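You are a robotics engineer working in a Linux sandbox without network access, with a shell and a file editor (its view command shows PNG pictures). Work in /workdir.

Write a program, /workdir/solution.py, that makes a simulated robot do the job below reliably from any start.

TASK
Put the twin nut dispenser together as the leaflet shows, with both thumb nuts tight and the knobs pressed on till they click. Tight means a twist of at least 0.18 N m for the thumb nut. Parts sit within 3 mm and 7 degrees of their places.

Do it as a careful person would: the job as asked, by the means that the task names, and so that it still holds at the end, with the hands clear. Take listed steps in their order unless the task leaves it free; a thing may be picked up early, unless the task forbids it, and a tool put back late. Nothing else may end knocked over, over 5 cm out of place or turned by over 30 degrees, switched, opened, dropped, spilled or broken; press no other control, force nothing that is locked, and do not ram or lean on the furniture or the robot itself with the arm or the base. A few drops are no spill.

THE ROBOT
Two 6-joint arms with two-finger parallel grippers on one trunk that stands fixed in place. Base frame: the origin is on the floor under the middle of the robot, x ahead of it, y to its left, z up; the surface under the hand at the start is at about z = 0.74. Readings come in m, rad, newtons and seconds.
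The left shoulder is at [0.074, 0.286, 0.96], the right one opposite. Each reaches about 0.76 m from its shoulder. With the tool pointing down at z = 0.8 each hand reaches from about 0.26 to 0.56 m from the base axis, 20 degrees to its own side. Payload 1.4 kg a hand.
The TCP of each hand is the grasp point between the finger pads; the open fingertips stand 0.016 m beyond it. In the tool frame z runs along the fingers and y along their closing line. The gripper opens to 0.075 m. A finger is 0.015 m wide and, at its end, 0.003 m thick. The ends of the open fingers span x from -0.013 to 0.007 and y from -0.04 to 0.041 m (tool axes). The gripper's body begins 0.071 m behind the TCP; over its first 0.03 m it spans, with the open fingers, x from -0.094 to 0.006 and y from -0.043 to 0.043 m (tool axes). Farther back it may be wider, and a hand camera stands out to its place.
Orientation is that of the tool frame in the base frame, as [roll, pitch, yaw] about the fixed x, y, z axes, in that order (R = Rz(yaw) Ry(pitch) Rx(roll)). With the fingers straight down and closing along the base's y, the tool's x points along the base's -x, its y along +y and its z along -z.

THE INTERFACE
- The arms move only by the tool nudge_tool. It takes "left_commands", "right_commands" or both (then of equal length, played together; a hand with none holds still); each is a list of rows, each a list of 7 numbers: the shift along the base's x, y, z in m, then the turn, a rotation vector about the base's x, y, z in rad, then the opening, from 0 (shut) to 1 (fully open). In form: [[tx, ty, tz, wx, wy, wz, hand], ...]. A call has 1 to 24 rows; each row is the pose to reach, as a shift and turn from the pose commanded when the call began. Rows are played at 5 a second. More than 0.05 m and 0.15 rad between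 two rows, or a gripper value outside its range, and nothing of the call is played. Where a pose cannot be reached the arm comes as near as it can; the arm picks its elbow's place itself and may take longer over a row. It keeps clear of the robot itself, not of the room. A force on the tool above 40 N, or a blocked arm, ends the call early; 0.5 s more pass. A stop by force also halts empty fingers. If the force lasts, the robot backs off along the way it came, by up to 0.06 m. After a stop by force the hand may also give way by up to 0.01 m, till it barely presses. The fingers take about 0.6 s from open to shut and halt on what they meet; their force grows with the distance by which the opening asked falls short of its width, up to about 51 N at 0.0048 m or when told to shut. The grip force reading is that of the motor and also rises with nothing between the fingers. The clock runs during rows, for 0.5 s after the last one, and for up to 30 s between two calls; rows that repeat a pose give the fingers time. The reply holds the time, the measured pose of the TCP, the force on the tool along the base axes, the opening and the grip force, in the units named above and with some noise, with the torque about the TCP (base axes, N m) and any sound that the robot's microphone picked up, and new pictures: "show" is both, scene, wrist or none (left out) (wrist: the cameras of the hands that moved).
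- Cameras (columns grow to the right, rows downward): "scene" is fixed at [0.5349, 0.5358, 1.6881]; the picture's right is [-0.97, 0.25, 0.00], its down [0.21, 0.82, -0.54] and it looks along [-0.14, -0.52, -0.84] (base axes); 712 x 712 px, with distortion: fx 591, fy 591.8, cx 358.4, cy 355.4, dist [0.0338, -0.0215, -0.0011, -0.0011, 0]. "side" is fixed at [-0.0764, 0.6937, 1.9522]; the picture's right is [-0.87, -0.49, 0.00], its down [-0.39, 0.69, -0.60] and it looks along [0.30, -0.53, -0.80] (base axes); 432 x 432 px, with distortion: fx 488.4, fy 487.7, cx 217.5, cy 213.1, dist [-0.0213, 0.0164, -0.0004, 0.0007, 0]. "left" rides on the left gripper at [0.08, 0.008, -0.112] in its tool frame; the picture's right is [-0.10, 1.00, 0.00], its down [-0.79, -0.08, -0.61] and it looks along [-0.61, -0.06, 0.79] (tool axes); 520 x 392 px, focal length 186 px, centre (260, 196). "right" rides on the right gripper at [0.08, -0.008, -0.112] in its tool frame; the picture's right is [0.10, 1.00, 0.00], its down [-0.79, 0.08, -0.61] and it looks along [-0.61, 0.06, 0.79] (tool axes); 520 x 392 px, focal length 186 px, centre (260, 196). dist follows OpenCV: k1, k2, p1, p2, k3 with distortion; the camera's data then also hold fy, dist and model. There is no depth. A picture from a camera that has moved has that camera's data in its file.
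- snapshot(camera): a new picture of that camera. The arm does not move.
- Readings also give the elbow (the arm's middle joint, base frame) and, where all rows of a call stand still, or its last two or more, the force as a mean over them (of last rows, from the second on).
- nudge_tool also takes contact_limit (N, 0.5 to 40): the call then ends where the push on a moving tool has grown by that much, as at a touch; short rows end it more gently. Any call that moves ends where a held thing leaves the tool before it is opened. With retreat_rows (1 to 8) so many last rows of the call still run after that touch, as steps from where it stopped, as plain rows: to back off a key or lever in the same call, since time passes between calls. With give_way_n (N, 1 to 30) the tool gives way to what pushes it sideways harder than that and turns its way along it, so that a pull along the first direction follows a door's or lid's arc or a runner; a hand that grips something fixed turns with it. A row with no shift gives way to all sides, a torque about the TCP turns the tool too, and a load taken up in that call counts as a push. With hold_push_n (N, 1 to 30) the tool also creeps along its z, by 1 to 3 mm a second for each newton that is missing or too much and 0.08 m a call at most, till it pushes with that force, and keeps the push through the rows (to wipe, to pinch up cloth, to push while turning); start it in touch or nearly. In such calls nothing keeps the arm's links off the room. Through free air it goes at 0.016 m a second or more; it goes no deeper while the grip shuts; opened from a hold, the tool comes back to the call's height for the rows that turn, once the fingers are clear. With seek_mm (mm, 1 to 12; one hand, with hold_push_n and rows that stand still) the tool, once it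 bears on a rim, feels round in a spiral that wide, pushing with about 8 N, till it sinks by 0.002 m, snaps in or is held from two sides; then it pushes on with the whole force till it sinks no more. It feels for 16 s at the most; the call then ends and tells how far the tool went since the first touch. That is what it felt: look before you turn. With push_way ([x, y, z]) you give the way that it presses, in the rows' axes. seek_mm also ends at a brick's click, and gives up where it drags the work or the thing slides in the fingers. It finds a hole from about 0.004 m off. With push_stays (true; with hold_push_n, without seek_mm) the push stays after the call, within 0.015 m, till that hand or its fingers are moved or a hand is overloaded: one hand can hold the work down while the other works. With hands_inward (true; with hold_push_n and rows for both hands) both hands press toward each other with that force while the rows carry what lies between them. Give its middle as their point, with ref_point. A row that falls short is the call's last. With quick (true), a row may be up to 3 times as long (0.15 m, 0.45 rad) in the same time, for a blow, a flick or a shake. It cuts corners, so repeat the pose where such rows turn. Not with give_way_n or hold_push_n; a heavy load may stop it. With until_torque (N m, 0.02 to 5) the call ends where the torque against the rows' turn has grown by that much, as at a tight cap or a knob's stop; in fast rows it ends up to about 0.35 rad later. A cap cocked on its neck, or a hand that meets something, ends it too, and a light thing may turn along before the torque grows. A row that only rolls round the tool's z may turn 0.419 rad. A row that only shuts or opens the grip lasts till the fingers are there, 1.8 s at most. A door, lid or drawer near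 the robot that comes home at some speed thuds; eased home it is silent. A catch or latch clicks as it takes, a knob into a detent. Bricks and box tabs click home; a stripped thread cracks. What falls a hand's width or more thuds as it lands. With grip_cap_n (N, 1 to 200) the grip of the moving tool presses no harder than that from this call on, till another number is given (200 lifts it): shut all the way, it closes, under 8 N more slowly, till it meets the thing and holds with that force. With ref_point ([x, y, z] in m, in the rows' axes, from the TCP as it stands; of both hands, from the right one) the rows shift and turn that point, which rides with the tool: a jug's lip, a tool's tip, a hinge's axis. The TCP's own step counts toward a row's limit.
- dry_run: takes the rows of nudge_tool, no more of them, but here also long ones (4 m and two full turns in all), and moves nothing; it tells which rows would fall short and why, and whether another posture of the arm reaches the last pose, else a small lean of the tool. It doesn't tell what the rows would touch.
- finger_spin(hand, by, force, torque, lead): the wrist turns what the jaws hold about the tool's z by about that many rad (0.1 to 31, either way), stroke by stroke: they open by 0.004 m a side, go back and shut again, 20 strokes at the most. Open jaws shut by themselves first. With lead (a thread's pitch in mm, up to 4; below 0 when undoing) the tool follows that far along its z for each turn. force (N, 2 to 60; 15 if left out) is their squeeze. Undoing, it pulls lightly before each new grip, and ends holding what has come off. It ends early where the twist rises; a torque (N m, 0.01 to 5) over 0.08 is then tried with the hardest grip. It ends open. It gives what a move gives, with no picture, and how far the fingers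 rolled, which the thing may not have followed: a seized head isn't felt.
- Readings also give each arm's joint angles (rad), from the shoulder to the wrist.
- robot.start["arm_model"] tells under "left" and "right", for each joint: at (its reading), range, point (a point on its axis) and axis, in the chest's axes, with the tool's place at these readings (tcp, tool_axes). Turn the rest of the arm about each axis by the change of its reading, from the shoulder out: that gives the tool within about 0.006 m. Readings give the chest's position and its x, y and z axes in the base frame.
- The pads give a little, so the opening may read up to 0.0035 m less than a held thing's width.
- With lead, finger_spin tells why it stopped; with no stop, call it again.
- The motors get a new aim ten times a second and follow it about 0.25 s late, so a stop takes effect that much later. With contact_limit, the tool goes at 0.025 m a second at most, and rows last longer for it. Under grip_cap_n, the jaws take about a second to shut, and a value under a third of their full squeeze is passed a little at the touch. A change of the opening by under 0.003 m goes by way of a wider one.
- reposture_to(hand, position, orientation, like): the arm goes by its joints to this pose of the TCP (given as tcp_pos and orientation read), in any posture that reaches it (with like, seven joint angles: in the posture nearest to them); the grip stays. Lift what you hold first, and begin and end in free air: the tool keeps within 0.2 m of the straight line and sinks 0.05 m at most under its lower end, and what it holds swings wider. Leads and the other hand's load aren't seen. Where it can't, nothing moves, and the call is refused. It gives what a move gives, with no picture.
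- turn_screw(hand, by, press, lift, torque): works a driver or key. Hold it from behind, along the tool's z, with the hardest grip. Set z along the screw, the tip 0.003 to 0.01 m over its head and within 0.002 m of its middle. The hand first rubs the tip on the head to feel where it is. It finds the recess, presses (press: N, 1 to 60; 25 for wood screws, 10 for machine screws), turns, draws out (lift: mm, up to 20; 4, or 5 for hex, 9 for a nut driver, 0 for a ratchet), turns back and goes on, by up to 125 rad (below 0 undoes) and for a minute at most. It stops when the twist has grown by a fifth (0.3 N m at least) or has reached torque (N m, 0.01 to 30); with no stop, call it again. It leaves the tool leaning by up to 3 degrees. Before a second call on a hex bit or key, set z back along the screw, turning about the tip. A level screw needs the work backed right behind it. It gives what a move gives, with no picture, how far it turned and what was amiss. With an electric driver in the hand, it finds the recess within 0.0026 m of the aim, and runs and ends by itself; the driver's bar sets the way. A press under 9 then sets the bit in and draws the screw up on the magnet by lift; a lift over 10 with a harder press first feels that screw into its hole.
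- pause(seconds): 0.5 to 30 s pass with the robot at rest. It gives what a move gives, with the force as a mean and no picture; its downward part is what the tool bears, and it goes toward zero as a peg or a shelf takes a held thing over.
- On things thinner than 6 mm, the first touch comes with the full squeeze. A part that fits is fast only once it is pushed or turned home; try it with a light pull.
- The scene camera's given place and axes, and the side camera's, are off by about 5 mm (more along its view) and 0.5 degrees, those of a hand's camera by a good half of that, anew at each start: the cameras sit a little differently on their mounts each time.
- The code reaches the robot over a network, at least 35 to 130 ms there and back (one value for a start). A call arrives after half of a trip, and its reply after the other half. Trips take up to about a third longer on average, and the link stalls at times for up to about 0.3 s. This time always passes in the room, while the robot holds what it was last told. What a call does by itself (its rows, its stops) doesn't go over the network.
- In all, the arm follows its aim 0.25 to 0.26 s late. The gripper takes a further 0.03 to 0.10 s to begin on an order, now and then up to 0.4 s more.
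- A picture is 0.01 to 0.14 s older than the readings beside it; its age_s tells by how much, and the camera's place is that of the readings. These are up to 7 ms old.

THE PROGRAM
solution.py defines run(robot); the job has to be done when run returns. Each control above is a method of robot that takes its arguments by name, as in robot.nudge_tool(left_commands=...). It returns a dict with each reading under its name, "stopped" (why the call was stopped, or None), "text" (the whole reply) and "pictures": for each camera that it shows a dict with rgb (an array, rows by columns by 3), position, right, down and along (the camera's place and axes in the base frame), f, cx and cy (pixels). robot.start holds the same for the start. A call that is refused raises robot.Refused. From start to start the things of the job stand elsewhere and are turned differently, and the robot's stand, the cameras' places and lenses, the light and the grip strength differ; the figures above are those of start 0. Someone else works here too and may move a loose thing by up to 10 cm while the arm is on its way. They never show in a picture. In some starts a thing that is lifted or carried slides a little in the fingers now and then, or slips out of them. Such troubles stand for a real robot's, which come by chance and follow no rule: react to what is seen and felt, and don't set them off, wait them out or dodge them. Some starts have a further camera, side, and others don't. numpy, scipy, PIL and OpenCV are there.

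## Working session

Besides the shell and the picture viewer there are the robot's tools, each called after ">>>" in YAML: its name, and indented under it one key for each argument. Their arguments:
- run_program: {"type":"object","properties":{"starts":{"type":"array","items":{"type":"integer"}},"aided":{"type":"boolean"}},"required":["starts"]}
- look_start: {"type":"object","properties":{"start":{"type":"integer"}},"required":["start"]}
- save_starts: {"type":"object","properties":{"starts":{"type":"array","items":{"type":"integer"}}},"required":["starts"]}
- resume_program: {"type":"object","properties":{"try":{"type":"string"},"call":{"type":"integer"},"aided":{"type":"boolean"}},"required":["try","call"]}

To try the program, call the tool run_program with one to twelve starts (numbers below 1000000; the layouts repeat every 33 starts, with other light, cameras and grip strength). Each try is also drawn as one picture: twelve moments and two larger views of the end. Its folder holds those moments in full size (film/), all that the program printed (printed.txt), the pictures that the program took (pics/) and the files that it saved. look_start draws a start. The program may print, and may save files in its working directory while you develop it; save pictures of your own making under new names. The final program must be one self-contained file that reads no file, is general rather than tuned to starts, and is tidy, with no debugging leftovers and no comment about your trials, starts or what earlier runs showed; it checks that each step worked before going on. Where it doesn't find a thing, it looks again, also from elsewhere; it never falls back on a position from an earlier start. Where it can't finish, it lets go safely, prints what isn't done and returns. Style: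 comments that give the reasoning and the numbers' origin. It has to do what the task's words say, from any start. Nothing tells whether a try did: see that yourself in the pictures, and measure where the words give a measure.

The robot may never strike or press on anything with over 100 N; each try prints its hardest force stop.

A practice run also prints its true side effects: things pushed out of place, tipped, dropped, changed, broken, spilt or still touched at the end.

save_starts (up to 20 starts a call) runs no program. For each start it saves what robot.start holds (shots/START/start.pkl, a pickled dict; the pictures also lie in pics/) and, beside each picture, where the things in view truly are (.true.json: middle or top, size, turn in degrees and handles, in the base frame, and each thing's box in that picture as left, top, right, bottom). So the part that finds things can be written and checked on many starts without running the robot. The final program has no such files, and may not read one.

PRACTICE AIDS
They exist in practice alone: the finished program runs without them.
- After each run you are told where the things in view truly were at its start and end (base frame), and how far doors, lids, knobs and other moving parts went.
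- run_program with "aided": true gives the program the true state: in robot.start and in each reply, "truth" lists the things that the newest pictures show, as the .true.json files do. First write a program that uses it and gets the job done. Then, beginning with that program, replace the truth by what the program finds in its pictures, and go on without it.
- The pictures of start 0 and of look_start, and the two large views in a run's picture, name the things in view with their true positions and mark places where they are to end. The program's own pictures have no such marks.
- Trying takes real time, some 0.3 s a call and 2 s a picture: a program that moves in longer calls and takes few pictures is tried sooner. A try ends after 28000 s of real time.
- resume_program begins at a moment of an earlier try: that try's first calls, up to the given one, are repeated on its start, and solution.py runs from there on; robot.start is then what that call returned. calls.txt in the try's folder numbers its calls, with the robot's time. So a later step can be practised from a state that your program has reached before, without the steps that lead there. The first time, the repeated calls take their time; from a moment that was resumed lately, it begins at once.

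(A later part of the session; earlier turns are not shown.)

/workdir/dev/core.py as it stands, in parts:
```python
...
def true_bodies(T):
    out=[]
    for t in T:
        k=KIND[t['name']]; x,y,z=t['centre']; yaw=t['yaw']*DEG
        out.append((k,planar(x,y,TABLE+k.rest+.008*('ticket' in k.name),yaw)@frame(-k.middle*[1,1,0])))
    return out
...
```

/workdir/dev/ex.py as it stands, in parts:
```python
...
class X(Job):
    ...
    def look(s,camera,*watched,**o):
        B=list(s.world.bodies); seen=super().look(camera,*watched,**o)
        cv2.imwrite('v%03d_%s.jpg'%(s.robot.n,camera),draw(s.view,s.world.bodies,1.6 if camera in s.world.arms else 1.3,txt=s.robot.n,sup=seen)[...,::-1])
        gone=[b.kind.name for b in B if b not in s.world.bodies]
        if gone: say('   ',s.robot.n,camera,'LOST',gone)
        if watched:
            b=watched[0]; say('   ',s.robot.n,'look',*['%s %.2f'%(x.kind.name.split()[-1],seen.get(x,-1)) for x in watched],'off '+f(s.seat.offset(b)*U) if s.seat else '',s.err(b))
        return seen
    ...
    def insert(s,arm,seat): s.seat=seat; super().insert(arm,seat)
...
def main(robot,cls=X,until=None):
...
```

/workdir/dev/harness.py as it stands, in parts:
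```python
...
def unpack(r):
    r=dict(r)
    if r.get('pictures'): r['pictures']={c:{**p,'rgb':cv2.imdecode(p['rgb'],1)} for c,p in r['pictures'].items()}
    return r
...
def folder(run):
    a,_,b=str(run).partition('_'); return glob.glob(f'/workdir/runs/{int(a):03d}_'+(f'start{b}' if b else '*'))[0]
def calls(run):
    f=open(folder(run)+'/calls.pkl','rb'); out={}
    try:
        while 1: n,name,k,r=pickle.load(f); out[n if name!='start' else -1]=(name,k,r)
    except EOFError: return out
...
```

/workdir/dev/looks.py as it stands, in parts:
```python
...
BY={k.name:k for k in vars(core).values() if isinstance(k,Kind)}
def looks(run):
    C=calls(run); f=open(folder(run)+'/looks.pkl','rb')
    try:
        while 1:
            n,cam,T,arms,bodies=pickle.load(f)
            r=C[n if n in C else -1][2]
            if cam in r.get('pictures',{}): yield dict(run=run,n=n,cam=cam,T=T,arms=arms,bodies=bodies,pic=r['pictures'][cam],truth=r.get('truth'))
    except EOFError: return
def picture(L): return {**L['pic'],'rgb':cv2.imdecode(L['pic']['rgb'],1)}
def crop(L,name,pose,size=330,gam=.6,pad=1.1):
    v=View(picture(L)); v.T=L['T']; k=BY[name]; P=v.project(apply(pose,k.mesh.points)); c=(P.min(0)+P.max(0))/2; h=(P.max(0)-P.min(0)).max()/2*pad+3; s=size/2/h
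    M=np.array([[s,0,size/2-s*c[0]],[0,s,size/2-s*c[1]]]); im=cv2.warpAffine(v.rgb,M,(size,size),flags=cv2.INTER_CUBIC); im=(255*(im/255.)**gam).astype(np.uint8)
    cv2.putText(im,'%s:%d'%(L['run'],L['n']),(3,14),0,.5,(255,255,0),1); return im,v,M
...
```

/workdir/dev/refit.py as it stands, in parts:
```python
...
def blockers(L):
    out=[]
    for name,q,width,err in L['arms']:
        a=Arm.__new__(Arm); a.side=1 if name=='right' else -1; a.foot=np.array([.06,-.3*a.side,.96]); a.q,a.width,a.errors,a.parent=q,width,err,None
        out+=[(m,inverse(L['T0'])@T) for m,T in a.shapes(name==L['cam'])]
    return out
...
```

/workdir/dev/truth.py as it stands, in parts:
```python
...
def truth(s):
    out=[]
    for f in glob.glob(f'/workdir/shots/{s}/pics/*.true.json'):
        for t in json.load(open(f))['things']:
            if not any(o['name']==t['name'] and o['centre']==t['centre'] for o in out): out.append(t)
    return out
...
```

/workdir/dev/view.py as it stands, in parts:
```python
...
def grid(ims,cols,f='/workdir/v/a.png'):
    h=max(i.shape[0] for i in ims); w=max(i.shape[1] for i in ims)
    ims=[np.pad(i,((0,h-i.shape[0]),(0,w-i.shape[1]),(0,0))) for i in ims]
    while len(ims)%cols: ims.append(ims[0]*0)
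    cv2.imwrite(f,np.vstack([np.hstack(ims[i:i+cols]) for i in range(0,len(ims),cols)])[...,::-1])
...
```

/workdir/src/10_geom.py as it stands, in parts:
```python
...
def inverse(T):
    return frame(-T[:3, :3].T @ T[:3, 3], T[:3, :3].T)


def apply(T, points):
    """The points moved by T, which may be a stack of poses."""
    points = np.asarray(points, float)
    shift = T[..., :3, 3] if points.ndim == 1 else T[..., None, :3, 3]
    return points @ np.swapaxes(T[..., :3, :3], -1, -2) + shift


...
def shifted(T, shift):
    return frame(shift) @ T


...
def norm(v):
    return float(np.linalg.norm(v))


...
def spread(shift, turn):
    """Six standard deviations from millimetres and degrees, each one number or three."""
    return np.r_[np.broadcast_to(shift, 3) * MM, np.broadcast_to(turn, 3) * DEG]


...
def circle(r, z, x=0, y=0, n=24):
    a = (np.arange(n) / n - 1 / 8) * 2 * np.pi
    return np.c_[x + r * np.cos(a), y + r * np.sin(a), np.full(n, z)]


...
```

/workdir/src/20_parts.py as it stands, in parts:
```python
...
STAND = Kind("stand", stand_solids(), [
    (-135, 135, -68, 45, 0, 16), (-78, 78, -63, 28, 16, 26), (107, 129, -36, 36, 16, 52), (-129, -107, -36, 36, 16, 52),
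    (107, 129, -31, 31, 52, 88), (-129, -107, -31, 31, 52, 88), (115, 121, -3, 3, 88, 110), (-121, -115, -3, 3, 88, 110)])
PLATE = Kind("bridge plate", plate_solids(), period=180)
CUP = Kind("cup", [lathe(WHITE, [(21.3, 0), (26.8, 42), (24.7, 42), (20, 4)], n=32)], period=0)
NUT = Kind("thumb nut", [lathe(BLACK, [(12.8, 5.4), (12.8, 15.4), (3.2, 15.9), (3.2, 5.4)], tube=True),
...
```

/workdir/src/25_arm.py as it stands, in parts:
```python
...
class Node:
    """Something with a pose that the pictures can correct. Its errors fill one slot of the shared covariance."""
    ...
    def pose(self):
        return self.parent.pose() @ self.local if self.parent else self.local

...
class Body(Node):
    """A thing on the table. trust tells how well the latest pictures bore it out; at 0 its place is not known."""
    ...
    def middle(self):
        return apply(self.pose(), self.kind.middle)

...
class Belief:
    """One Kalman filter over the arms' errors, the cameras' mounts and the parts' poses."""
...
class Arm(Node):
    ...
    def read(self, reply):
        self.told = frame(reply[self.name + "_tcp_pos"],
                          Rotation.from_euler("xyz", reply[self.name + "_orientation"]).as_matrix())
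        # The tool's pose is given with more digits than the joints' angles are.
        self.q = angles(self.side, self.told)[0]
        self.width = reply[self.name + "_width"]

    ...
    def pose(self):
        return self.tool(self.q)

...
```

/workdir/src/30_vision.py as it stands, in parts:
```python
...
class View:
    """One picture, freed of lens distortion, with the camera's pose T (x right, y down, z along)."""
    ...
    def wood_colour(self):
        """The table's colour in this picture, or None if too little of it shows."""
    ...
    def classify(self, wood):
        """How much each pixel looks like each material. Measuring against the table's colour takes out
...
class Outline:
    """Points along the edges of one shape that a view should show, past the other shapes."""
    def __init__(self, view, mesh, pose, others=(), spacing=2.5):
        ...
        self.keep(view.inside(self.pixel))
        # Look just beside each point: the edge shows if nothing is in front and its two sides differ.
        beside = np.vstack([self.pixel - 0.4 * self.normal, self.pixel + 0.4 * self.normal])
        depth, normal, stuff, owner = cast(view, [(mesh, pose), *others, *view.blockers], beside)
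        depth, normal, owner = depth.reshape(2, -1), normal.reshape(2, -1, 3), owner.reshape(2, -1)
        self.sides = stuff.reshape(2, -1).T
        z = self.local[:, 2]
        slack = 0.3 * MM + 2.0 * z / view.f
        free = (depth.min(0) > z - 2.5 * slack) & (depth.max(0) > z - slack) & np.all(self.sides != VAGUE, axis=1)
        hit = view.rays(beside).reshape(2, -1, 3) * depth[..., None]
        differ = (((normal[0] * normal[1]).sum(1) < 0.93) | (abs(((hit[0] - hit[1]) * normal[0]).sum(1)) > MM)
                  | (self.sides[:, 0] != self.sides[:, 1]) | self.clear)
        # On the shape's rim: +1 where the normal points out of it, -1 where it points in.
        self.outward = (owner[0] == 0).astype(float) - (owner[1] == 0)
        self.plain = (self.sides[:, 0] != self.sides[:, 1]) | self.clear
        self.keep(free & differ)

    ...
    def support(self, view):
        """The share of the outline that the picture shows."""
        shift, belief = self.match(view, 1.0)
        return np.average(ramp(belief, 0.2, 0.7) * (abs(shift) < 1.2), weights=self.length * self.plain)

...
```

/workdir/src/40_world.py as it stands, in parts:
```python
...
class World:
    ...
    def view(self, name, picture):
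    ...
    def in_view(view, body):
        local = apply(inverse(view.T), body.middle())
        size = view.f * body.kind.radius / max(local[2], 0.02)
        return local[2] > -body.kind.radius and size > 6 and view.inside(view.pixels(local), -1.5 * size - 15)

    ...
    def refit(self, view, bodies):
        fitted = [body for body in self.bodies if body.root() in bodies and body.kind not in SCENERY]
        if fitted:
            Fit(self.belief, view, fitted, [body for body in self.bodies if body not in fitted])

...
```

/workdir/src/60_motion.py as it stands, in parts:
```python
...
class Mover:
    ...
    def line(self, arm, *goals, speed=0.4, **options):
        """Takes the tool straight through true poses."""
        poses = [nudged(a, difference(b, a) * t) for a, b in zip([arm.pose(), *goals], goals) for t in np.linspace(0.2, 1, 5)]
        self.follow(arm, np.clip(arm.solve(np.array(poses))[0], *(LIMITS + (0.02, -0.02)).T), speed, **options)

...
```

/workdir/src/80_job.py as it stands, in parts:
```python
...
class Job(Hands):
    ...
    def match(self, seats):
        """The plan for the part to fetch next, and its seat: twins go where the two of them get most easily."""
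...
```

```bash
cd /workdir && cat dev/refit.py; ls runs; du -sh runs; df -h /workdir | tail -1
```

```text
from looks import *
from types import SimpleNamespace as NS
P0=dict(stand=dict(w=270,y0=-68,y1=45,z0=4,c=1.5,pw=22,pd0=72,pd1=52,px=118,pz=88,ro=27.5,ri=23.7,rz=23,sw=60,sd=11,sz=26,swi=57,sdi=6.6,sy=-57,deck=16),
 plate=dict(l=262,d=54,h=10,sq=33.6,r=3.8),
 cup=dict(r0=22,r1=27.1,h=42,ri=25),
 nut=dict(rb=8,zb=4,r=12.5,ze=15.7,h=16,rh=3),
 housing=dict(s=30,sc=1.2,zs=23,w=58,d=48,h=63,zc=61,c=1.4,t=4,n=4.5,nz=45.6,n1=7.8,nz1=57),
 wheel=dict(r=4,y0=-45,y1=27,c=.8,l=18.5,R=20,t=1.1,hub=6),
 knob=dict(r=14.4,z1=14,rc=13.4,z2=17,rt=12.6,h=18),
 hopper=dict(w0=65,d0=55.3,z0=7.5,w=85.6,d=55.3,z1=38.6,zr=104,wr=86,dr=55.7,h=108,t=2.5),
 lid=dict(pw=76,pd=46,pc=1,z0=8,w=88,d=57,z1=11.5,hw=36,hd=14,h=28,hc=.8),
 ticket=dict(w=54,t=4,h=42,x0=2.5,x1=25,z0=18,z1=39))
def stand(p):
    yield stack(BLACK,[(p.w,p.y1-p.y0,p.z0),(p.w,p.y1-p.y0,p.deck-p.c),(p.w-2*p.c,p.y1-p.y0-2*p.c,p.deck)],0,(p.y0+p.y1)/2)
    for s in -1,1:
        yield stack(ORANGE,[(p.pw,p.pd0,p.deck),(p.pw,p.pd1,p.pz)],s*p.px)
        yield lathe(METAL,[(3,p.pz),(3,109),(2,110)],s*118,n=16)
        yield lathe(BLACK,[(p.ro,p.deck),(p.ro,p.rz),(p.ri,p.rz),(p.ri,p.deck)],s*48,tube=True)
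        yield stack(BLACK,[(p.sw,p.sd,p.deck),(p.sw,p.sd,p.sz),(p.swi,p.sdi,p.sz),(p.swi,p.sdi,p.deck)],s*48,p.sy,True)
def plate(p):
    for s in -1,1:
        yield loft(METAL,*[rectangle(85,p.d,z,s*42.5) for z in (0,p.h)],*[rectangle(p.sq,p.sq,z,s*48) for z in (p.h,0)],tube=True)
        yield loft(METAL,*[rectangle(p.l/2-85,p.d,z,s*(p.l/2+85)/2,n=16) for z in (0,p.h)],*[circle(p.r,z,s*118,n=16) for z in (p.h,0)],tube=True)
def cup(p): yield lathe(WHITE,[(p.r0,0),(p.r1,p.h),(p.ri,p.h),(20,4)],n=32)
def nut(p):
    yield lathe(BLACK,[(p.r,p.zb),(p.r,p.ze),(p.rh,p.h),(p.rh,p.zb)],tube=True)
    yield lathe(WOOD,[(p.rb,0),(p.rb,p.zb)],n=16)
def housing(p):
    yield stack(BLACK,[(p.s-2*p.sc,p.s-2*p.sc,0),(p.s,p.s,2),(p.s,p.s,p.zs),(p.w,p.d,p.zs),(p.w,p.d,36)])
    yield block(VAGUE,-25,25,-20,20,36,37)
    X,Y=p.w/2,p.d/2
    wall=[(-X,p.zc),(-X+p.c,p.h),(-p.n1,p.h),(-p.n-.01-(p.n1-p.n)*.67,p.zc),(-p.n-.01,p.nz1),(-p.n,p.nz)]; wall+=[(-x,z) for x,z in wall[::-1]]
    for s in 0,180:
        T=turned(s*DEG*EZ)
        yield placed(loft(BLACK,*[np.array([(x,Y-p.t,36),(x,Y,36),(x,Y,min(z-.01,p.zc)),(x,Y-(p.c if z>p.zc+.1 else 0),z),(x,Y-p.t,z)]) for x,z in wall]),T)
        yield placed(loft(BLACK,rectangle(p.t,p.d-2*p.t,36,X-p.t/2),rectangle(p.t,p.d-2*p.t,p.zc,X-p.t/2),rectangle(p.t-p.c,p.d-2*p.t,p.h,X-p.t/2-p.c/2)),T)
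def wheel(p):
    S=[lathe(WHITE,[(p.r-p.c,p.y0),(p.r,p.y0+1.5),(p.r,-p.l)],n=16),lathe(WHITE,[(p.r,p.l),(p.r,p.y1)],n=16),lathe(BLUE,[(p.hub,-p.l),(p.hub,p.l)],n=16)]
    S+=[placed(block(BLUE,-p.R,p.R,-p.t,p.t,-p.l,p.l),turned(k*60*DEG*EZ)) for k in range(3)]
    return [placed(s,ALONG_Y) for s in S]
def knob(p): yield lathe(ORANGE,[(p.r,0),(p.r,p.z1),(p.rc,p.z1+.5),(p.rc,p.z2),(p.rt,p.h)])
def hopper(p):
    yield stack(CLEAR,[(p.w0,p.d0,0),(p.w0,p.d0,p.z0),(p.w,p.d,p.z1),(p.w,p.d,p.zr)])
    yield stack(WHITE,[(p.wr,p.dr,p.zr),(p.wr,p.dr,p.h),(p.wr-2*p.t,p.dr-2*p.t,p.h),(p.wr-2*p.t,p.dr-2*p.t,p.zr)],tube=True)
def lid(p,c): yield stack(c,[(p.pw-2*p.pc,p.pd-2*p.pc,0),(p.pw,p.pd,2),(p.pw,p.pd,p.z0),(p.w,p.d,p.z0),(p.w,p.d,p.z1),(p.hw,p.hd,p.z1),(p.hw,p.hd,p.h-1),(p.hw-2*p.hc,p.hd-2*p.hc,p.h)])
def ticket(p,c):
    yield block(c,-p.w/2,p.w/2,-p.t/2,p.t/2,0,p.h)
    yield block(YELLOW,p.x0,p.x1,-p.t/2-.05,0,p.z0,p.z1)
F={'stand':('stand',stand),'bridge plate':('plate',plate),'cup':('cup',cup),'thumb nut':('nut',nut),'housing':('housing',housing),'paddle wheel':('wheel',wheel),'knob':('knob',knob),'hopper':('hopper',hopper),
 'red lid':('lid',lambda p:lid(p,RED)),'green lid':('lid',lambda p:lid(p,GREEN)),'red ticket':('ticket',lambda p:ticket(p,RED)),'green ticket':('ticket',lambda p:ticket(p,GREEN))}
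KEYS=[(g,k) for g in P0 for k in P0[g]]; IX={k:i for i,k in enumerate(KEYS)}; X0=np.array([P0[g][k] for g,k in KEYS],float)
TIGHT={('stand','w'):.25,('stand','pz'):.3,('stand','deck'):.3,('plate','l'):.25,('plate','d'):.25,('plate','h'):.25,('cup','h'):.25,('nut','h'):.25,('housing','w'):.25,('housing','d'):.25,('housing','h'):.25,('knob','h'):.25,('hopper','h'):.25,('lid','w'):.25,('lid','d'):.25,('lid','h'):.25,('ticket','w'):.25,('ticket','h'):.25,('ticket','t'):.25,('nut','ze'):.3}
SD=np.array([TIGHT.get(k,1.5) for k in KEYS])
def build(x):
    M={}
    for name,(g,f) in F.items():
        d={k:x[IX[g,k]] for k in P0[g]}; m=Mesh(*f(NS(**d)))
        m.D={IX[g,k]:(np.vstack([s[0] for s in f(NS(**{**d,k:d[k]+.001}))])*MM-m.points)/.001 for k in d}; M[name]=m
    return M
def prepare(L):
    T=L['truth']; T=T['things'] if isinstance(T,dict) else T or []
    B=[]
    for nm,pose,slot,sup in L['bodies']:
        k=BY[nm]; c=[t for t in T if KIND[t['name']] is k and norm(t['centre']-apply(pose,k.middle))<.007]
        l=apply(inverse(L['T']),apply(pose,k.middle))
        if c and l[2]>0: B.append(NS(name=nm,pose=pose.copy(),t=c[0],use=norm(l)<.35+k.radius and sup is not None and sup>.3))
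    L['B']=B; return any(b.use for b in B) and L['cam'] in('left','right')
def blockers(L):
    out=[]
    for name,q,width,err in L['arms']:
        a=Arm.__new__(Arm); a.side=1 if name=='right' else -1; a.foot=np.array([.06,-.3*a.side,.96]); a.q,a.width,a.errors,a.parent=q,width,err,None
        out+=[(m,inverse(L['T0'])@T) for m,T in a.shapes(name==L['cam'])]
    return out
def one(L,M,its=(1.5,1.0)):
    v=View(picture(L)); v.T=L['T']; L.setdefault('T0',L['T']); w=v.wood_colour(); v.classify(w if w is not None else np.array([165,153,122]))
    v.blockers=[(m,v.T@T) for m,T in blockers(L)]; B=L['B']; O={}
    for i,b in enumerate(B):
        if not b.use: continue
        m=M[b.name]; o=Outline(v,m,b.pose,[(M[c.name],c.pose) for c in B if c is not b])
        if o.length.sum()<40: continue
        a,e=m.points[m.edges[:,0]],m.points[m.edges[:,1]]; d=e-a; t=np.clip(((o.own[:,None]-a)*d).sum(2)/(d*d).sum(1),0,1)
        k=np.linalg.norm(a+t[...,None]*d-o.own[:,None],axis=2).argmin(1); t=t[np.arange(len(k)),k][:,None]
        O[i]=o,{p:D[m.edges[k,0]]*(1-t)+D[m.edges[k,1]]*t for p,D in m.D.items()}
    if not O: return None
    n=6+7*len(O); NP=len(KEYS); res=[]
    for sg in its:
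        H=np.zeros((n+NP,n+NP)); g=np.zeros(n+NP); H[:6,:6]=np.diag(1/spread(10,2)**2); res=[]
        for s,(i,(o,D)) in enumerate(O.items()):
            b=B[i]; k=BY[b.name]; o.update(v,b.pose); mid=apply(b.pose,k.middle); r,w=o.match(v,sg); s=6+7*s
            J=np.zeros((len(r),n+NP)); G=o.gradient(v,mid); J[:,:6]=-o.gradient(v,v.T[:3,3]); J[:,s:s+6]=G; J[:,s+6]=o.outward
            for p,d in D.items(): J[:,n+p]=(G[:,:3]*(d@b.pose[:3,:3].T)).sum(1)
            w=w*o.length/2/(1+(r/.7)**2)*min(1,300/o.length.sum())*2; H+=J.T@(J*w[:,None]); g+=J.T@(w*r); res.append((b.name,np.sqrt(np.average(r*r,weights=w+1e-9))))
            flat=b.t['tilt']==0 or (k is WHEEL and b.t['tilt']==90); table=flat and abs(mid[2]-k.middle[2]-k.rest-TABLE)<.003
            e=np.r_[b.t['centre']-mid,np.cross(b.pose[:3,2],EZ)[:2]*flat*(k is not WHEEL or table),0]
            if table: e[2]=TABLE+k.rest+k.middle[2]-mid[2]
            if flat and k.period: e[5]=wrap(b.t['yaw']*DEG-yaw_of(b.pose),np.pi)
            sd=spread((.4,.4,.15 if table else .4),(.1,.1,.4) if table else (.6,.6,.4) if flat and k is not WHEEL else 5)
            H[s:s+6,s:s+6]+=np.diag(1/sd**2); g[s:s+6]+=e/sd**2; H[s+6,s+6]+=1/.25**2
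        d=np.linalg.solve(H[:n,:n],g[:n]); v.T=L['T']=nudged(v.T,d[:6])
        for s,i in enumerate(O):
            b=B[i]; m=frame(BY[b.name].middle); b.pose=nudged(b.pose@m,d[6+7*s:12+7*s])@inverse(m)
    K=np.linalg.solve(H[:n,:n],H[:n,n:]).T
    return H[n:,n:]-K@H[:n,n:],g[n:]-K@g[:n],res
if __name__=='__main__':
    Ls=[L for run in sys.argv[2:] for L in looks(run) if prepare(L)]; print(len(Ls))
    x=X0.copy()
    for it in range(int(sys.argv[1])):
        M=build(x); H=np.diag(1/SD**2); g=(X0-x)/SD**2; R={}
        for L in Ls:
            r=one(L,M)
            if r:
                H=H+r[0]*.3; g=g+r[1]*.3
                for nm,e in r[2]: R.setdefault(nm,[]).append(e)
        x=x+np.linalg.solve(H,g)*1.2; print({k:(len(v),round(float(np.mean(v)),2)) for k,v in R.items()},flush=True)
    sd=np.sqrt(np.diag(np.linalg.inv(H)))
    for g_ in P0: print(g_,' '.join('%s=%.1f(%s%.1f)'%(k,x[IX[g_,k]],'' ,sd[IX[g_,k]]) for k in P0[g_]))
    pickle.dump(x,open('refit.pkl','wb'))
003_start19
004_start7
005_start7
006_start7
007_start6
008_start11
008_start6
009_start26
010_start24
011_start24
012_start24
013_start24
014_start24
015_start24
016_start24
017_start24
018_start24
018_start7
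019_start6
020_start0
020_start10
020_start2
020_start24
020_start3
020_start9
021_start0
021_start2
021_start3
021_start9
022_start2
022_start24
022_start9
023_start2
023_start24
023_start9
846M	runs
/dev/vda        252G  2.5G   79G   4% /
```

```bash
cd /workdir && cat > /tmp/a.py <<'E'
import sys; sys.path.insert(0,'/workdir/dev')
from harness import *
C=calls('023_2'); ims=[]
for n in 15,28,39,74:
    r=unpack(C[n][2]); p=r['pictures']; cam=[c for c in p if c in('left','right')][0]
    a=cv2.imread(glob.glob(folder('023_2')+'/v%03d_%s.jpg'%(n,cam))[0])[...,::-1]
    ims+=[up(p[cam]['rgb'][130:330,150:370],2.4,1,n), cv2.resize(a[208:528,240:592],(528,480))]
grid(ims,4)
E
python3 /tmp/a.py; cat dev/looks.py
```

```text
from harness import *
BY={k.name:k for k in vars(core).values() if isinstance(k,Kind)}
def looks(run):
    C=calls(run); f=open(folder(run)+'/looks.pkl','rb')
    try:
        while 1:
            n,cam,T,arms,bodies=pickle.load(f)
            r=C[n if n in C else -1][2]
            if cam in r.get('pictures',{}): yield dict(run=run,n=n,cam=cam,T=T,arms=arms,bodies=bodies,pic=r['pictures'][cam],truth=r.get('truth'))
    except EOFError: return
def picture(L): return {**L['pic'],'rgb':cv2.imdecode(L['pic']['rgb'],1)}
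def crop(L,name,pose,size=330,gam=.6,pad=1.1):
    v=View(picture(L)); v.T=L['T']; k=BY[name]; P=v.project(apply(pose,k.mesh.points)); c=(P.min(0)+P.max(0))/2; h=(P.max(0)-P.min(0)).max()/2*pad+3; s=size/2/h
    M=np.array([[s,0,size/2-s*c[0]],[0,s,size/2-s*c[1]]]); im=cv2.warpAffine(v.rgb,M,(size,size),flags=cv2.INTER_CUBIC); im=(255*(im/255.)**gam).astype(np.uint8)
    cv2.putText(im,'%s:%d'%(L['run'],L['n']),(3,14),0,.5,(255,255,0),1); return im,v,M
if __name__=='__main__':
    name=sys.argv[1]; N=int(sys.argv[2]); c=[]
    for run in sys.argv[3:]:
        for L in looks(run):
            for nm,pose,slot,sup in L['bodies']:
                if nm==name and sup and sup>.45:
                    l=apply(inverse(L['T']),apply(pose,BY[nm].middle))
                    if l[2]>.03 and abs(l[0]/l[2])<.7 and abs(l[1]/l[2])<.6: c.append((norm(l),L,pose,apply(inverse(pose),L['T'][:3,3])))
    c.sort(key=lambda x:x[0]); out=[]
    for x in c:
        if all(norm(x[3]-y[3])>.035 for y in out) and len(out)<N: out.append(x)
    grid([crop(L,name,pose,420)[0] for d,L,pose,_ in out],4)
```

View /workdir/v/a.png

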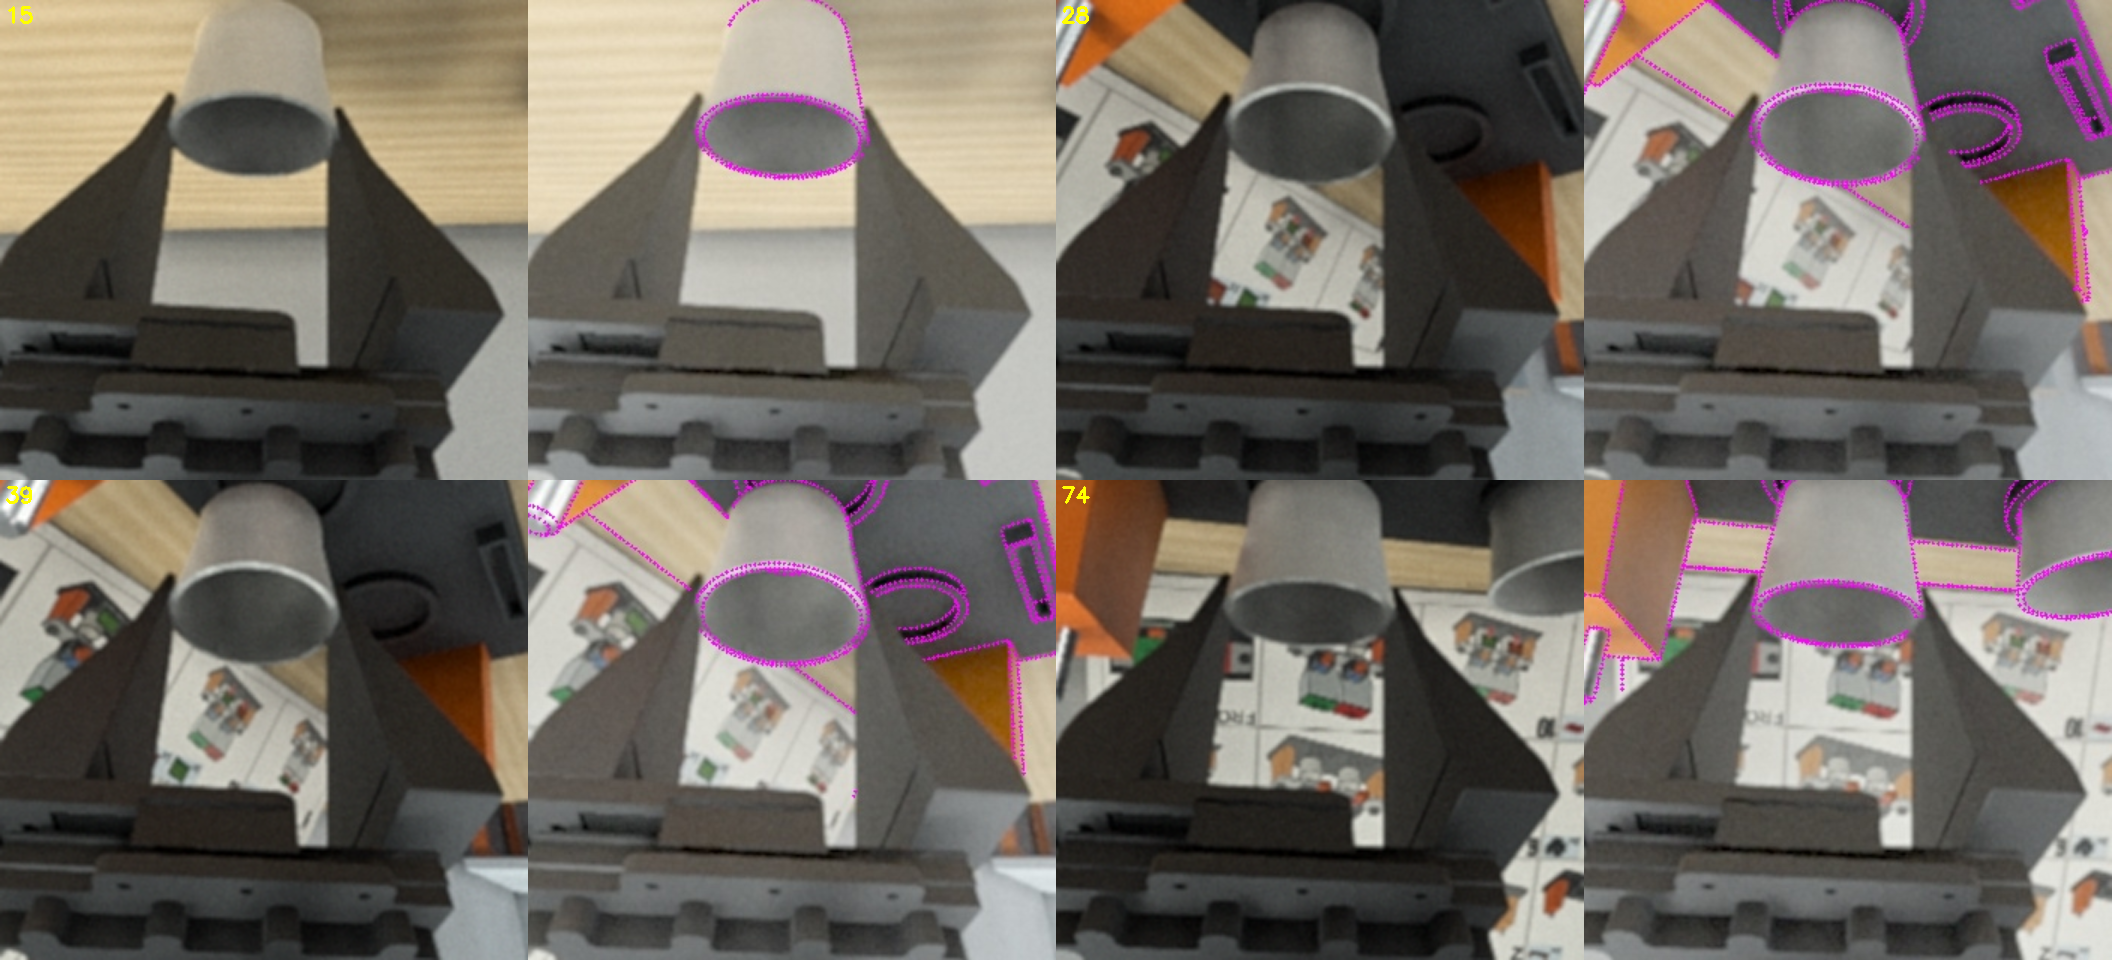

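```bash
cd /workdir && cat > /tmp/a.py <<'E'
import sys; sys.path.insert(0,'/workdir/dev')
from harness import *
print({t['name']:t['size'] for t in truth(2)})
ims=[]
for run,n in ('023_2',28),('023_2',80),('023_2',82),('023_9',15),('023_24',20),('023_2',9):
    C=calls(run)
    while not [c for c in (C[n][2].get('pictures') or {}) if c in('left','right')]: n+=1
    r=unpack(C[n][2]); p=r['pictures']; cam=[c for c in p if c in('left','right')][0]
    ims+=[up(p[cam]['rgb'][105:225,200:320],5,.8,n)]
grid(ims,3)
E
python3 /tmp/a.py
```

```text
{'dispenser stand': [0.27, 0.113, 0.11], 'bridge plate': [0.262, 0.054, 0.01], 'catch cup': [0.054, 0.054, 0.042], 'wheel housing': [0.058, 0.048, 0.063], 'paddle wheel': [0.04, 0.036, 0.072], 'hopper': [0.086, 0.055, 0.108], 'red hopper lid': [0.088, 0.057, 0.028], 'red price ticket': [0.054, 0.004, 0.042], 'green hopper lid': [0.088, 0.057, 0.028], 'green price ticket': [0.054, 0.004, 0.042], 'thumb nut': [0.026, 0.026, 0.016], 'wheel knob': [0.03, 0.03, 0.018]}
```

View /workdir/v/a.png

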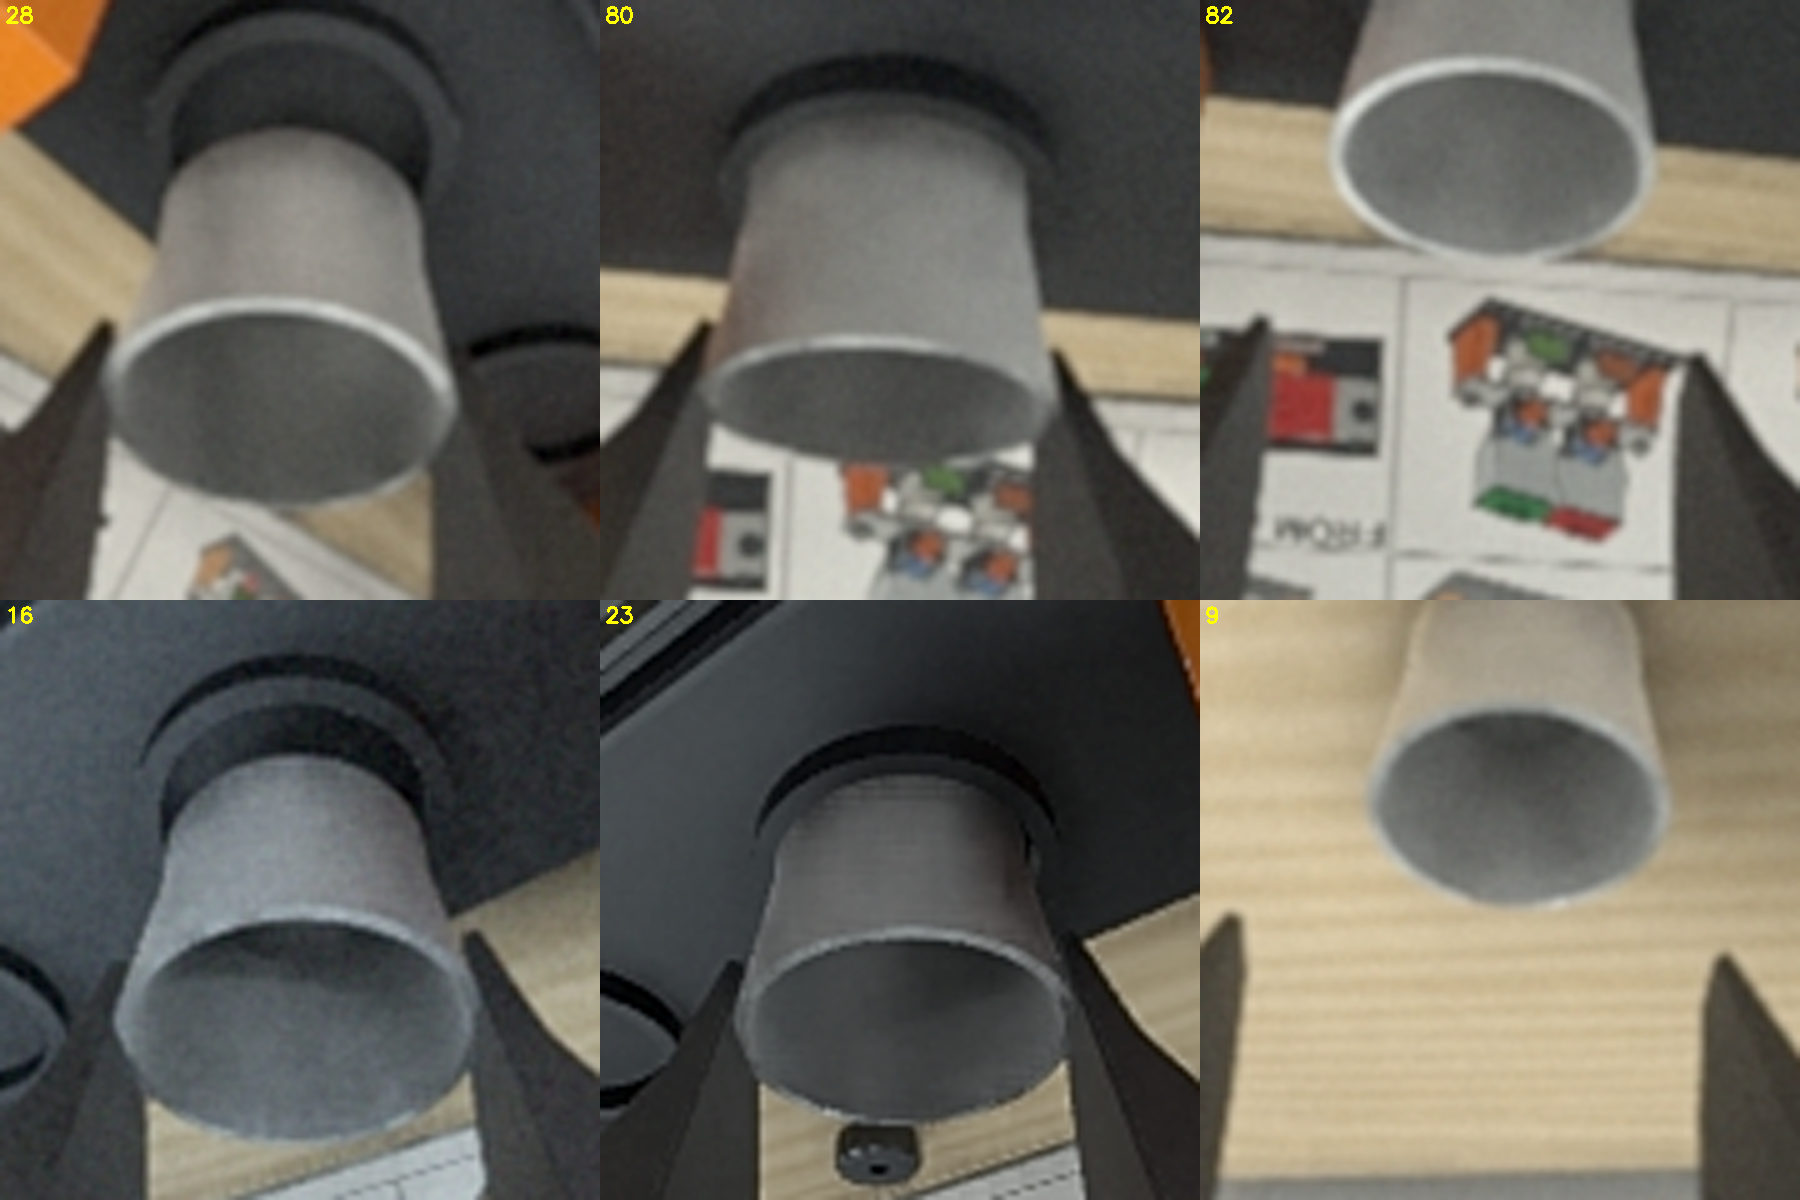

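```bash
cd /workdir && python3 - <<'E'
import re
s=open('dev/ex.py').read()
s=s.replace("""        gone=[b.kind.name""","""        with open('looks.pkl','ab') as fl: pickle.dump((s.robot.n,camera,s.view.T,[(a.name,a.q,a.width,a.errors) for a in s.world.arms.values()],[(b.kind.name,b.pose(),isinstance(b.parent,Arm),seen.get(b)) for b in s.world.bodies]),fl)
        gone=[b.kind.name""")
open('dev/ex.py','w').write(s)
E
cat > dev/replay.py <<'E'
from ex import *
class Replay:
    Refused=Exception
    def __init__(s,run): s.C=calls(run); s.start=unpack(s.C[-1][2]); s.k=iter(sorted(k for k in s.C if k>=0))
    def __getattr__(s,name):
        def f(**k):
            n=next(s.k); assert s.C[n][0]==name,(n,name); return unpack(s.C[n][2])
        return f
if __name__=='__main__':
    run=sys.argv[1]; r=Replay(run); d='/tmp/rp_'+run; os.system(f'rm -rf {d}; mkdir {d}'); os.chdir(d); main(r,until=HOUSING)
    os.system(f'cp looks.pkl {folder(run)}/; diff log.txt {folder(run)}/log.txt | grep -v "==" | grep -c "^<"')
E
cd dev; (python3 replay.py 023_2 & python3 replay.py 023_9; wait; python3 replay.py 023_24) 2>&1 | cut -c1-150; ls ../runs/*/looks.pkl
```

```text
0
FAILED stopped in row 12 (right hand): the held thing left the tool; the commanded pose is now the measured one | placed 4 | t 433 wall 31 cpu 32 MB 3
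0
FAILED stopped in row 10 (left hand): the held thing left the tool; the commanded pose is now the measured one | placed 4 | t 474 wall 34 cpu 34 MB 26
0
FAILED stopped in row 9 (left hand): the held thing left the tool; the commanded pose is now the measured one | placed 4 | t 495 wall 43 cpu 43 MB 322
../runs/012_start24/looks.pkl
../runs/013_start24/looks.pkl
../runs/014_start24/looks.pkl
../runs/016_start24/looks.pkl
../runs/020_start0/looks.pkl
../runs/020_start10/looks.pkl
../runs/020_start2/looks.pkl
../runs/020_start24/looks.pkl
../runs/020_start3/looks.pkl
../runs/020_start9/looks.pkl
../runs/023_start2/looks.pkl
../runs/023_start24/looks.pkl
../runs/023_start9/looks.pkl
```

```bash
cd /workdir && python3 - <<'E'
s=open('src/30_vision.py').read()
old="""        free = (depth.min(0) > z - 2.5 * slack) & (depth.max(0) > z - slack) & np.all(self.sides != VAGUE, axis=1)
"""
new="""        # The shape's own surface, where it is seen at a grazing angle, may be much nearer than its edge.
        free = (depth.max(0) > z - slack) & np.all(((depth > z - 2.5 * slack) | (owner == 0)) & (self.sides.T != VAGUE), axis=0)
"""
assert old in s
open('src/30_vision.py','w').write(s.replace(old,new))
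s=open('dev/refit.py').read()
s=s.replace("cup=dict(r0=22,r1=27.1,h=42,ri=25)","cup=dict(r0=22,z1=10,rm=22,r1=27,h=42,ri=25)").replace("[(p.r0,0),(p.r1,p.h)","[(p.r0,0),(p.rm,p.z1),(p.r1,p.h)").replace("('cup','h'):.25,","('cup','h'):.25,('cup','z1'):4,")
s=s.replace("pickle.dump(x,open('refit.pkl','wb'))","pickle.dump(x,open('/tmp/refit.pkl','wb'))")
open('dev/refit.py','w').write(s)
E
cd dev; time python3 refit.py 4 023_2 023_9 023_24
```

```text
99
{'housing': (28, 0.45), 'cup': (89, 0.49), 'paddle wheel': (33, 0.5), 'hopper': (31, 0.43), 'stand': (77, 0.45), 'bridge plate': (69, 0.38), 'knob': (10, 0.44), 'green lid': (16, 0.56), 'green ticket': (16, 0.63), 'red ticket': (2, 0.72), 'thumb nut': (18, 0.56), 'red lid': (23, 0.51)}
{'housing': (28, 0.43), 'cup': (91, 0.4), 'paddle wheel': (33, 0.46), 'hopper': (31, 0.38), 'stand': (77, 0.4), 'bridge plate': (69, 0.34), 'knob': (10, 0.42), 'green lid': (16, 0.46), 'green ticket': (16, 0.42), 'red ticket': (2, 0.53), 'thumb nut': (19, 0.42), 'red lid': (23, 0.43)}
{'housing': (28, 0.44), 'cup': (89, 0.38), 'paddle wheel': (33, 0.45), 'hopper': (31, 0.36), 'stand': (77, 0.39), 'bridge plate': (69, 0.33), 'knob': (10, 0.43), 'green lid': (16, 0.43), 'green ticket': (16, 0.41), 'red ticket': (2, 0.5), 'thumb nut': (18, 0.37), 'red lid': (23, 0.39)}
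{'housing': (28, 0.44), 'cup': (89, 0.38), 'paddle wheel': (33, 0.45), 'hopper': (31, 0.36), 'stand': (77, 0.39), 'bridge plate': (69, 0.33), 'knob': (10, 0.44), 'green lid': (16, 0.4), 'green ticket': (16, 0.4), 'red ticket': (2, 0.48), 'thumb nut': (18, 0.36), 'red lid': (23, 0.36)}
stand w=269.4(0.1) y0=-67.5(0.1) y1=44.4(0.2) z0=3.5(0.2) c=1.3(0.0) pw=22.0(0.1) pd0=71.7(0.2) pd1=52.2(0.2) px=118.0(0.1) pz=87.8(0.1) ro=27.3(0.1) ri=23.1(0.1) rz=22.1(0.1) sw=60.8(0.2) sd=11.1(0.1) sz=25.4(0.1) swi=56.7(0.3) sdi=6.7(0.1) sy=-56.9(0.1) deck=15.7(0.1)
plate l=262.1(0.2) d=53.7(0.1) h=9.4(0.1) sq=32.9(0.1) r=3.2(0.2)
cup r0=22.2(0.1) z1=15.1(1.9) rm=23.6(0.2) r1=27.5(0.0) h=41.7(0.1) ri=24.7(0.0)
nut rb=6.7(0.4) zb=5.7(0.2) r=12.8(0.1) ze=15.1(0.2) h=16.0(0.2) rh=3.1(0.1)
housing s=32.0(0.2) sc=2.0(0.3) zs=22.8(0.2) w=57.6(0.1) d=48.0(0.1) h=63.1(0.1) zc=60.9(0.1) c=1.3(0.1) t=4.2(0.1) n=4.5(0.1) nz=45.2(0.2) n1=7.8(0.2) nz1=56.8(0.3)
wheel r=4.4(0.1) y0=-44.4(0.2) y1=27.7(0.2) c=1.8(0.4) l=18.4(0.1) R=19.8(0.1) t=1.2(0.1) hub=6.0(0.4)
knob r=15.1(0.1) z1=12.8(0.2) rc=13.2(0.1) z2=17.3(0.3) rt=13.0(0.1) h=17.6(0.2)
hopper w0=64.5(0.3) d0=52.6(0.3) z0=6.2(0.8) w=85.3(0.2) d=54.5(0.2) z1=39.2(0.7) zr=103.6(0.2) wr=86.1(0.3) dr=55.4(0.3) h=108.0(0.1) t=0.7(0.2)
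lid pw=77.7(0.4) pd=44.4(0.4) pc=2.1(0.3) z0=10.1(0.2) w=88.0(0.2) d=56.8(0.1) z1=11.0(0.1) hw=33.9(0.2) hd=12.1(0.2) h=27.4(0.1) hc=-0.8(0.1)
ticket w=53.8(0.2) t=3.5(0.2) h=42.5(0.2) x0=1.4(0.2) x1=24.0(0.2) z0=16.8(0.2) z1=38.4(0.2)
real	0m35.485s
user	0m33.971s
sys	0m1.483s
```

```bash
cd /workdir && cat > dev/t_hold.py <<'E'
from refit import *
def test(L,kinds):
    B=Belief(); v=View(picture(L)); L['T0']=L['T']; cam=B.add(Node(L['T'].copy()),spread(3,1)); v.camera=cam; v.T=cam.pose()
    w=v.wood_colour(); v.classify(w if w is not None else np.array([165,153,122])); v.blockers=[(m,v.T@T) for m,T in blockers(L)]
    bodies=[]; held=None
    for nm,pose,h,sup in L['bodies']:
        b=Body(BY[nm],pose.copy()); b.trust=1
        if not World.in_view(v,b): continue
        B.add(b,spread(2,2) if h else spread(.7,.2) if nm!='stand' else spread(.1,.05)); bodies.append(b)
        if h: held=b
    st=[b for b in bodies if b.kind is STAND]
    T=L['truth']; T=T['things'] if isinstance(T,dict) else T or []
    ts=[t for t in T if t['name']=='dispenser stand']
    if not held or not st or not ts or (kinds and held.kind.name.split()[-1] not in kinds) or norm((held.middle()-st[0].middle())[:2])>.14: return
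    t=[t for t in T if KIND[t['name']] is held.kind and norm(t['centre']-held.middle())<.012]
    if not t: return
    p=apply(inverse(true_bodies(ts)[0][1]),t[0]['centre']); e0=apply(inverse(st[0].pose()),held.middle())-p
    F=Fit(B,v,[b for b in bodies if b.kind not in SCENERY],[b for b in bodies if b.kind in SCENERY])
    e=apply(inverse(st[0].pose()),held.middle())-p; R=v.T[:3,:3].T@st[0].pose()[:3,:3]
    return held.kind.name,np.r_[R@e0*1e3,R@e*1e3,F.support.get(held,0)]
if __name__=='__main__':
    kinds=[k for k in sys.argv[1].split(',') if k!='all']
    for run in sys.argv[2:]:
        D={}
        for L in looks(run):
            if L['cam'] in('left','right'):
                r=test(L,kinds)
                if r: D.setdefault((r[0],L['cam']),[]).append(r[1])
        for k,v in D.items(): v=np.array(v); print(run,k,len(v),'was',v[:,:3].mean(0).round(1),'now',v[:,3:6].mean(0).round(1),'sd',v[:,3:6].std(0).round(1),'sup %.2f'%v[:,6].mean())
E
sed -i 's/CUP = Kind("cup", \[lathe(WHITE, \[(21.3, 0), (26.8, 42), (24.7, 42), (20, 4)\], n=32)\], period=0)/CUP = Kind("cup", [lathe(WHITE, [(22.2, 0), (22.6, 8), (27.4, 41.8), (24.7, 41.8), (20, 4)], n=32)], period=0)/' src/20_parts.py; cd dev; python3 t_hold.py all 023_2 023_9 023_24
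```

```text
023_2 ('cup', 'right') 12 was [-0.5  0.4 -2.6] now [-0.6  0.5 -1.6] sd [0.3 0.4 0.9] sup 0.72
023_2 ('cup', 'left') 4 was [-0.1 -0.4 -1.6] now [-0.1 -0.1 -1.2] sd [0.4 0.3 1. ] sup 0.80
023_2 ('bridge plate', 'right') 4 was [-0.2 -0.3  0.4] now [-0.2 -0.2  0.3] sd [0.3 0.3 0.6] sup 0.93
023_2 ('thumb nut', 'left') 3 was [-0.  -0.3  0.7] now [ 0.1 -0.4  1. ] sd [0.2 0.3 0.3] sup 0.98
023_9 ('cup', 'left') 3 was [ 0.8 -0.6 -3.9] now [ 0.8 -0.3 -2.9] sd [0.5 0.3 0.7] sup 0.79
023_9 ('cup', 'right') 5 was [ 0.1  0.3 -3.3] now [ 0.3  0.5 -2.8] sd [0.2 0.5 0.3] sup 0.67
023_9 ('bridge plate', 'left') 3 was [ 0.2  0.3 -0.2] now [ 0.3  0.3 -0.2] sd [0.2 0.2 0.2] sup 0.95
023_24 ('cup', 'left') 3 was [ 1.4  0.2 -2.3] now [ 1.3  0.4 -1.8] sd [0.3 0.2 0.4] sup 0.82
023_24 ('cup', 'right') 17 was [ 0.4  0.  -3.2] now [ 0.4  0.2 -2.5] sd [0.4 0.3 1.5] sup 0.69
023_24 ('thumb nut', 'left') 4 was [ 0.5 -0.1 -0.8] now [ 0.6 -0.1 -0.7] sd [0.5 0.1 0.3] sup 0.98
```

```bash
cd /workdir && cat > dev/t_zoom.py <<'E'
from refit import *
def zoom(L,name=None,size=560,true=True):
    v=View(picture(L)); v.T=L['T']; L['T0']=L['T']; w=v.wood_colour(); v.classify(w if w is not None else np.array([165,153,122])); v.blockers=[(m,v.T@T) for m,T in blockers(L)]
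    B=L['bodies']; i=min([i for i,b in enumerate(B) if (b[0].endswith(name) if name else b[2])],key=lambda i:norm(B[i][1][:3,3]-v.T[:3,3])); nm,pose=B[i][:2]; k=BY[nm]
    T=L['truth']; T=T['things'] if isinstance(T,dict) else T or []
    if true and T:
        ts=[t for t in T if t['name']=='dispenser stand']; t=min([t for t in T if KIND[t['name']] is k],key=lambda t:norm(t['centre']-apply(pose,k.middle)))
        p=apply([b[1] for b in B if b[0]=='stand'][0]@inverse(true_bodies(ts)[0][1]),t['centre']); pose=shifted(pose,p-apply(pose,k.middle))
    im,_,M=crop(L,nm,pose,size,.7,1.25)
    o=Outline(v,k.mesh,pose,[(BY[b[0]].mesh,b[1]) for j,b in enumerate(B) if j!=i],spacing=2); s,w=o.match(v,1.2)
    for p,n,a,b in zip(o.pixel,o.normal,s,w):
        P=tuple(np.round((M[:,:2]@p+M[:,2])*4).astype(int)); Q=tuple(np.round((M[:,:2]@(p+a*n)+M[:,2])*4).astype(int))
        cv2.circle(im,P,5,(255,0,255) if b>.4 else (255,0,0),-1,cv2.LINE_AA,2)
        if b>.4: cv2.line(im,P,Q,(0,255,0),1,cv2.LINE_AA,2)
    return im
if __name__=='__main__':
    ims=[]
    for a in sys.argv[1:]:
        run,n,*nm=a.split(':'); ims.append(zoom([L for L in looks(run) if L['n']>=int(n) and L['cam'] in('left','right')][0],*nm))
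    grid(ims,3)
E
cd dev; python3 t_zoom.py 023_2:25 023_2:39 023_2:77 023_9:16 023_24:23 023_24:40
```

```text
(no output)
```

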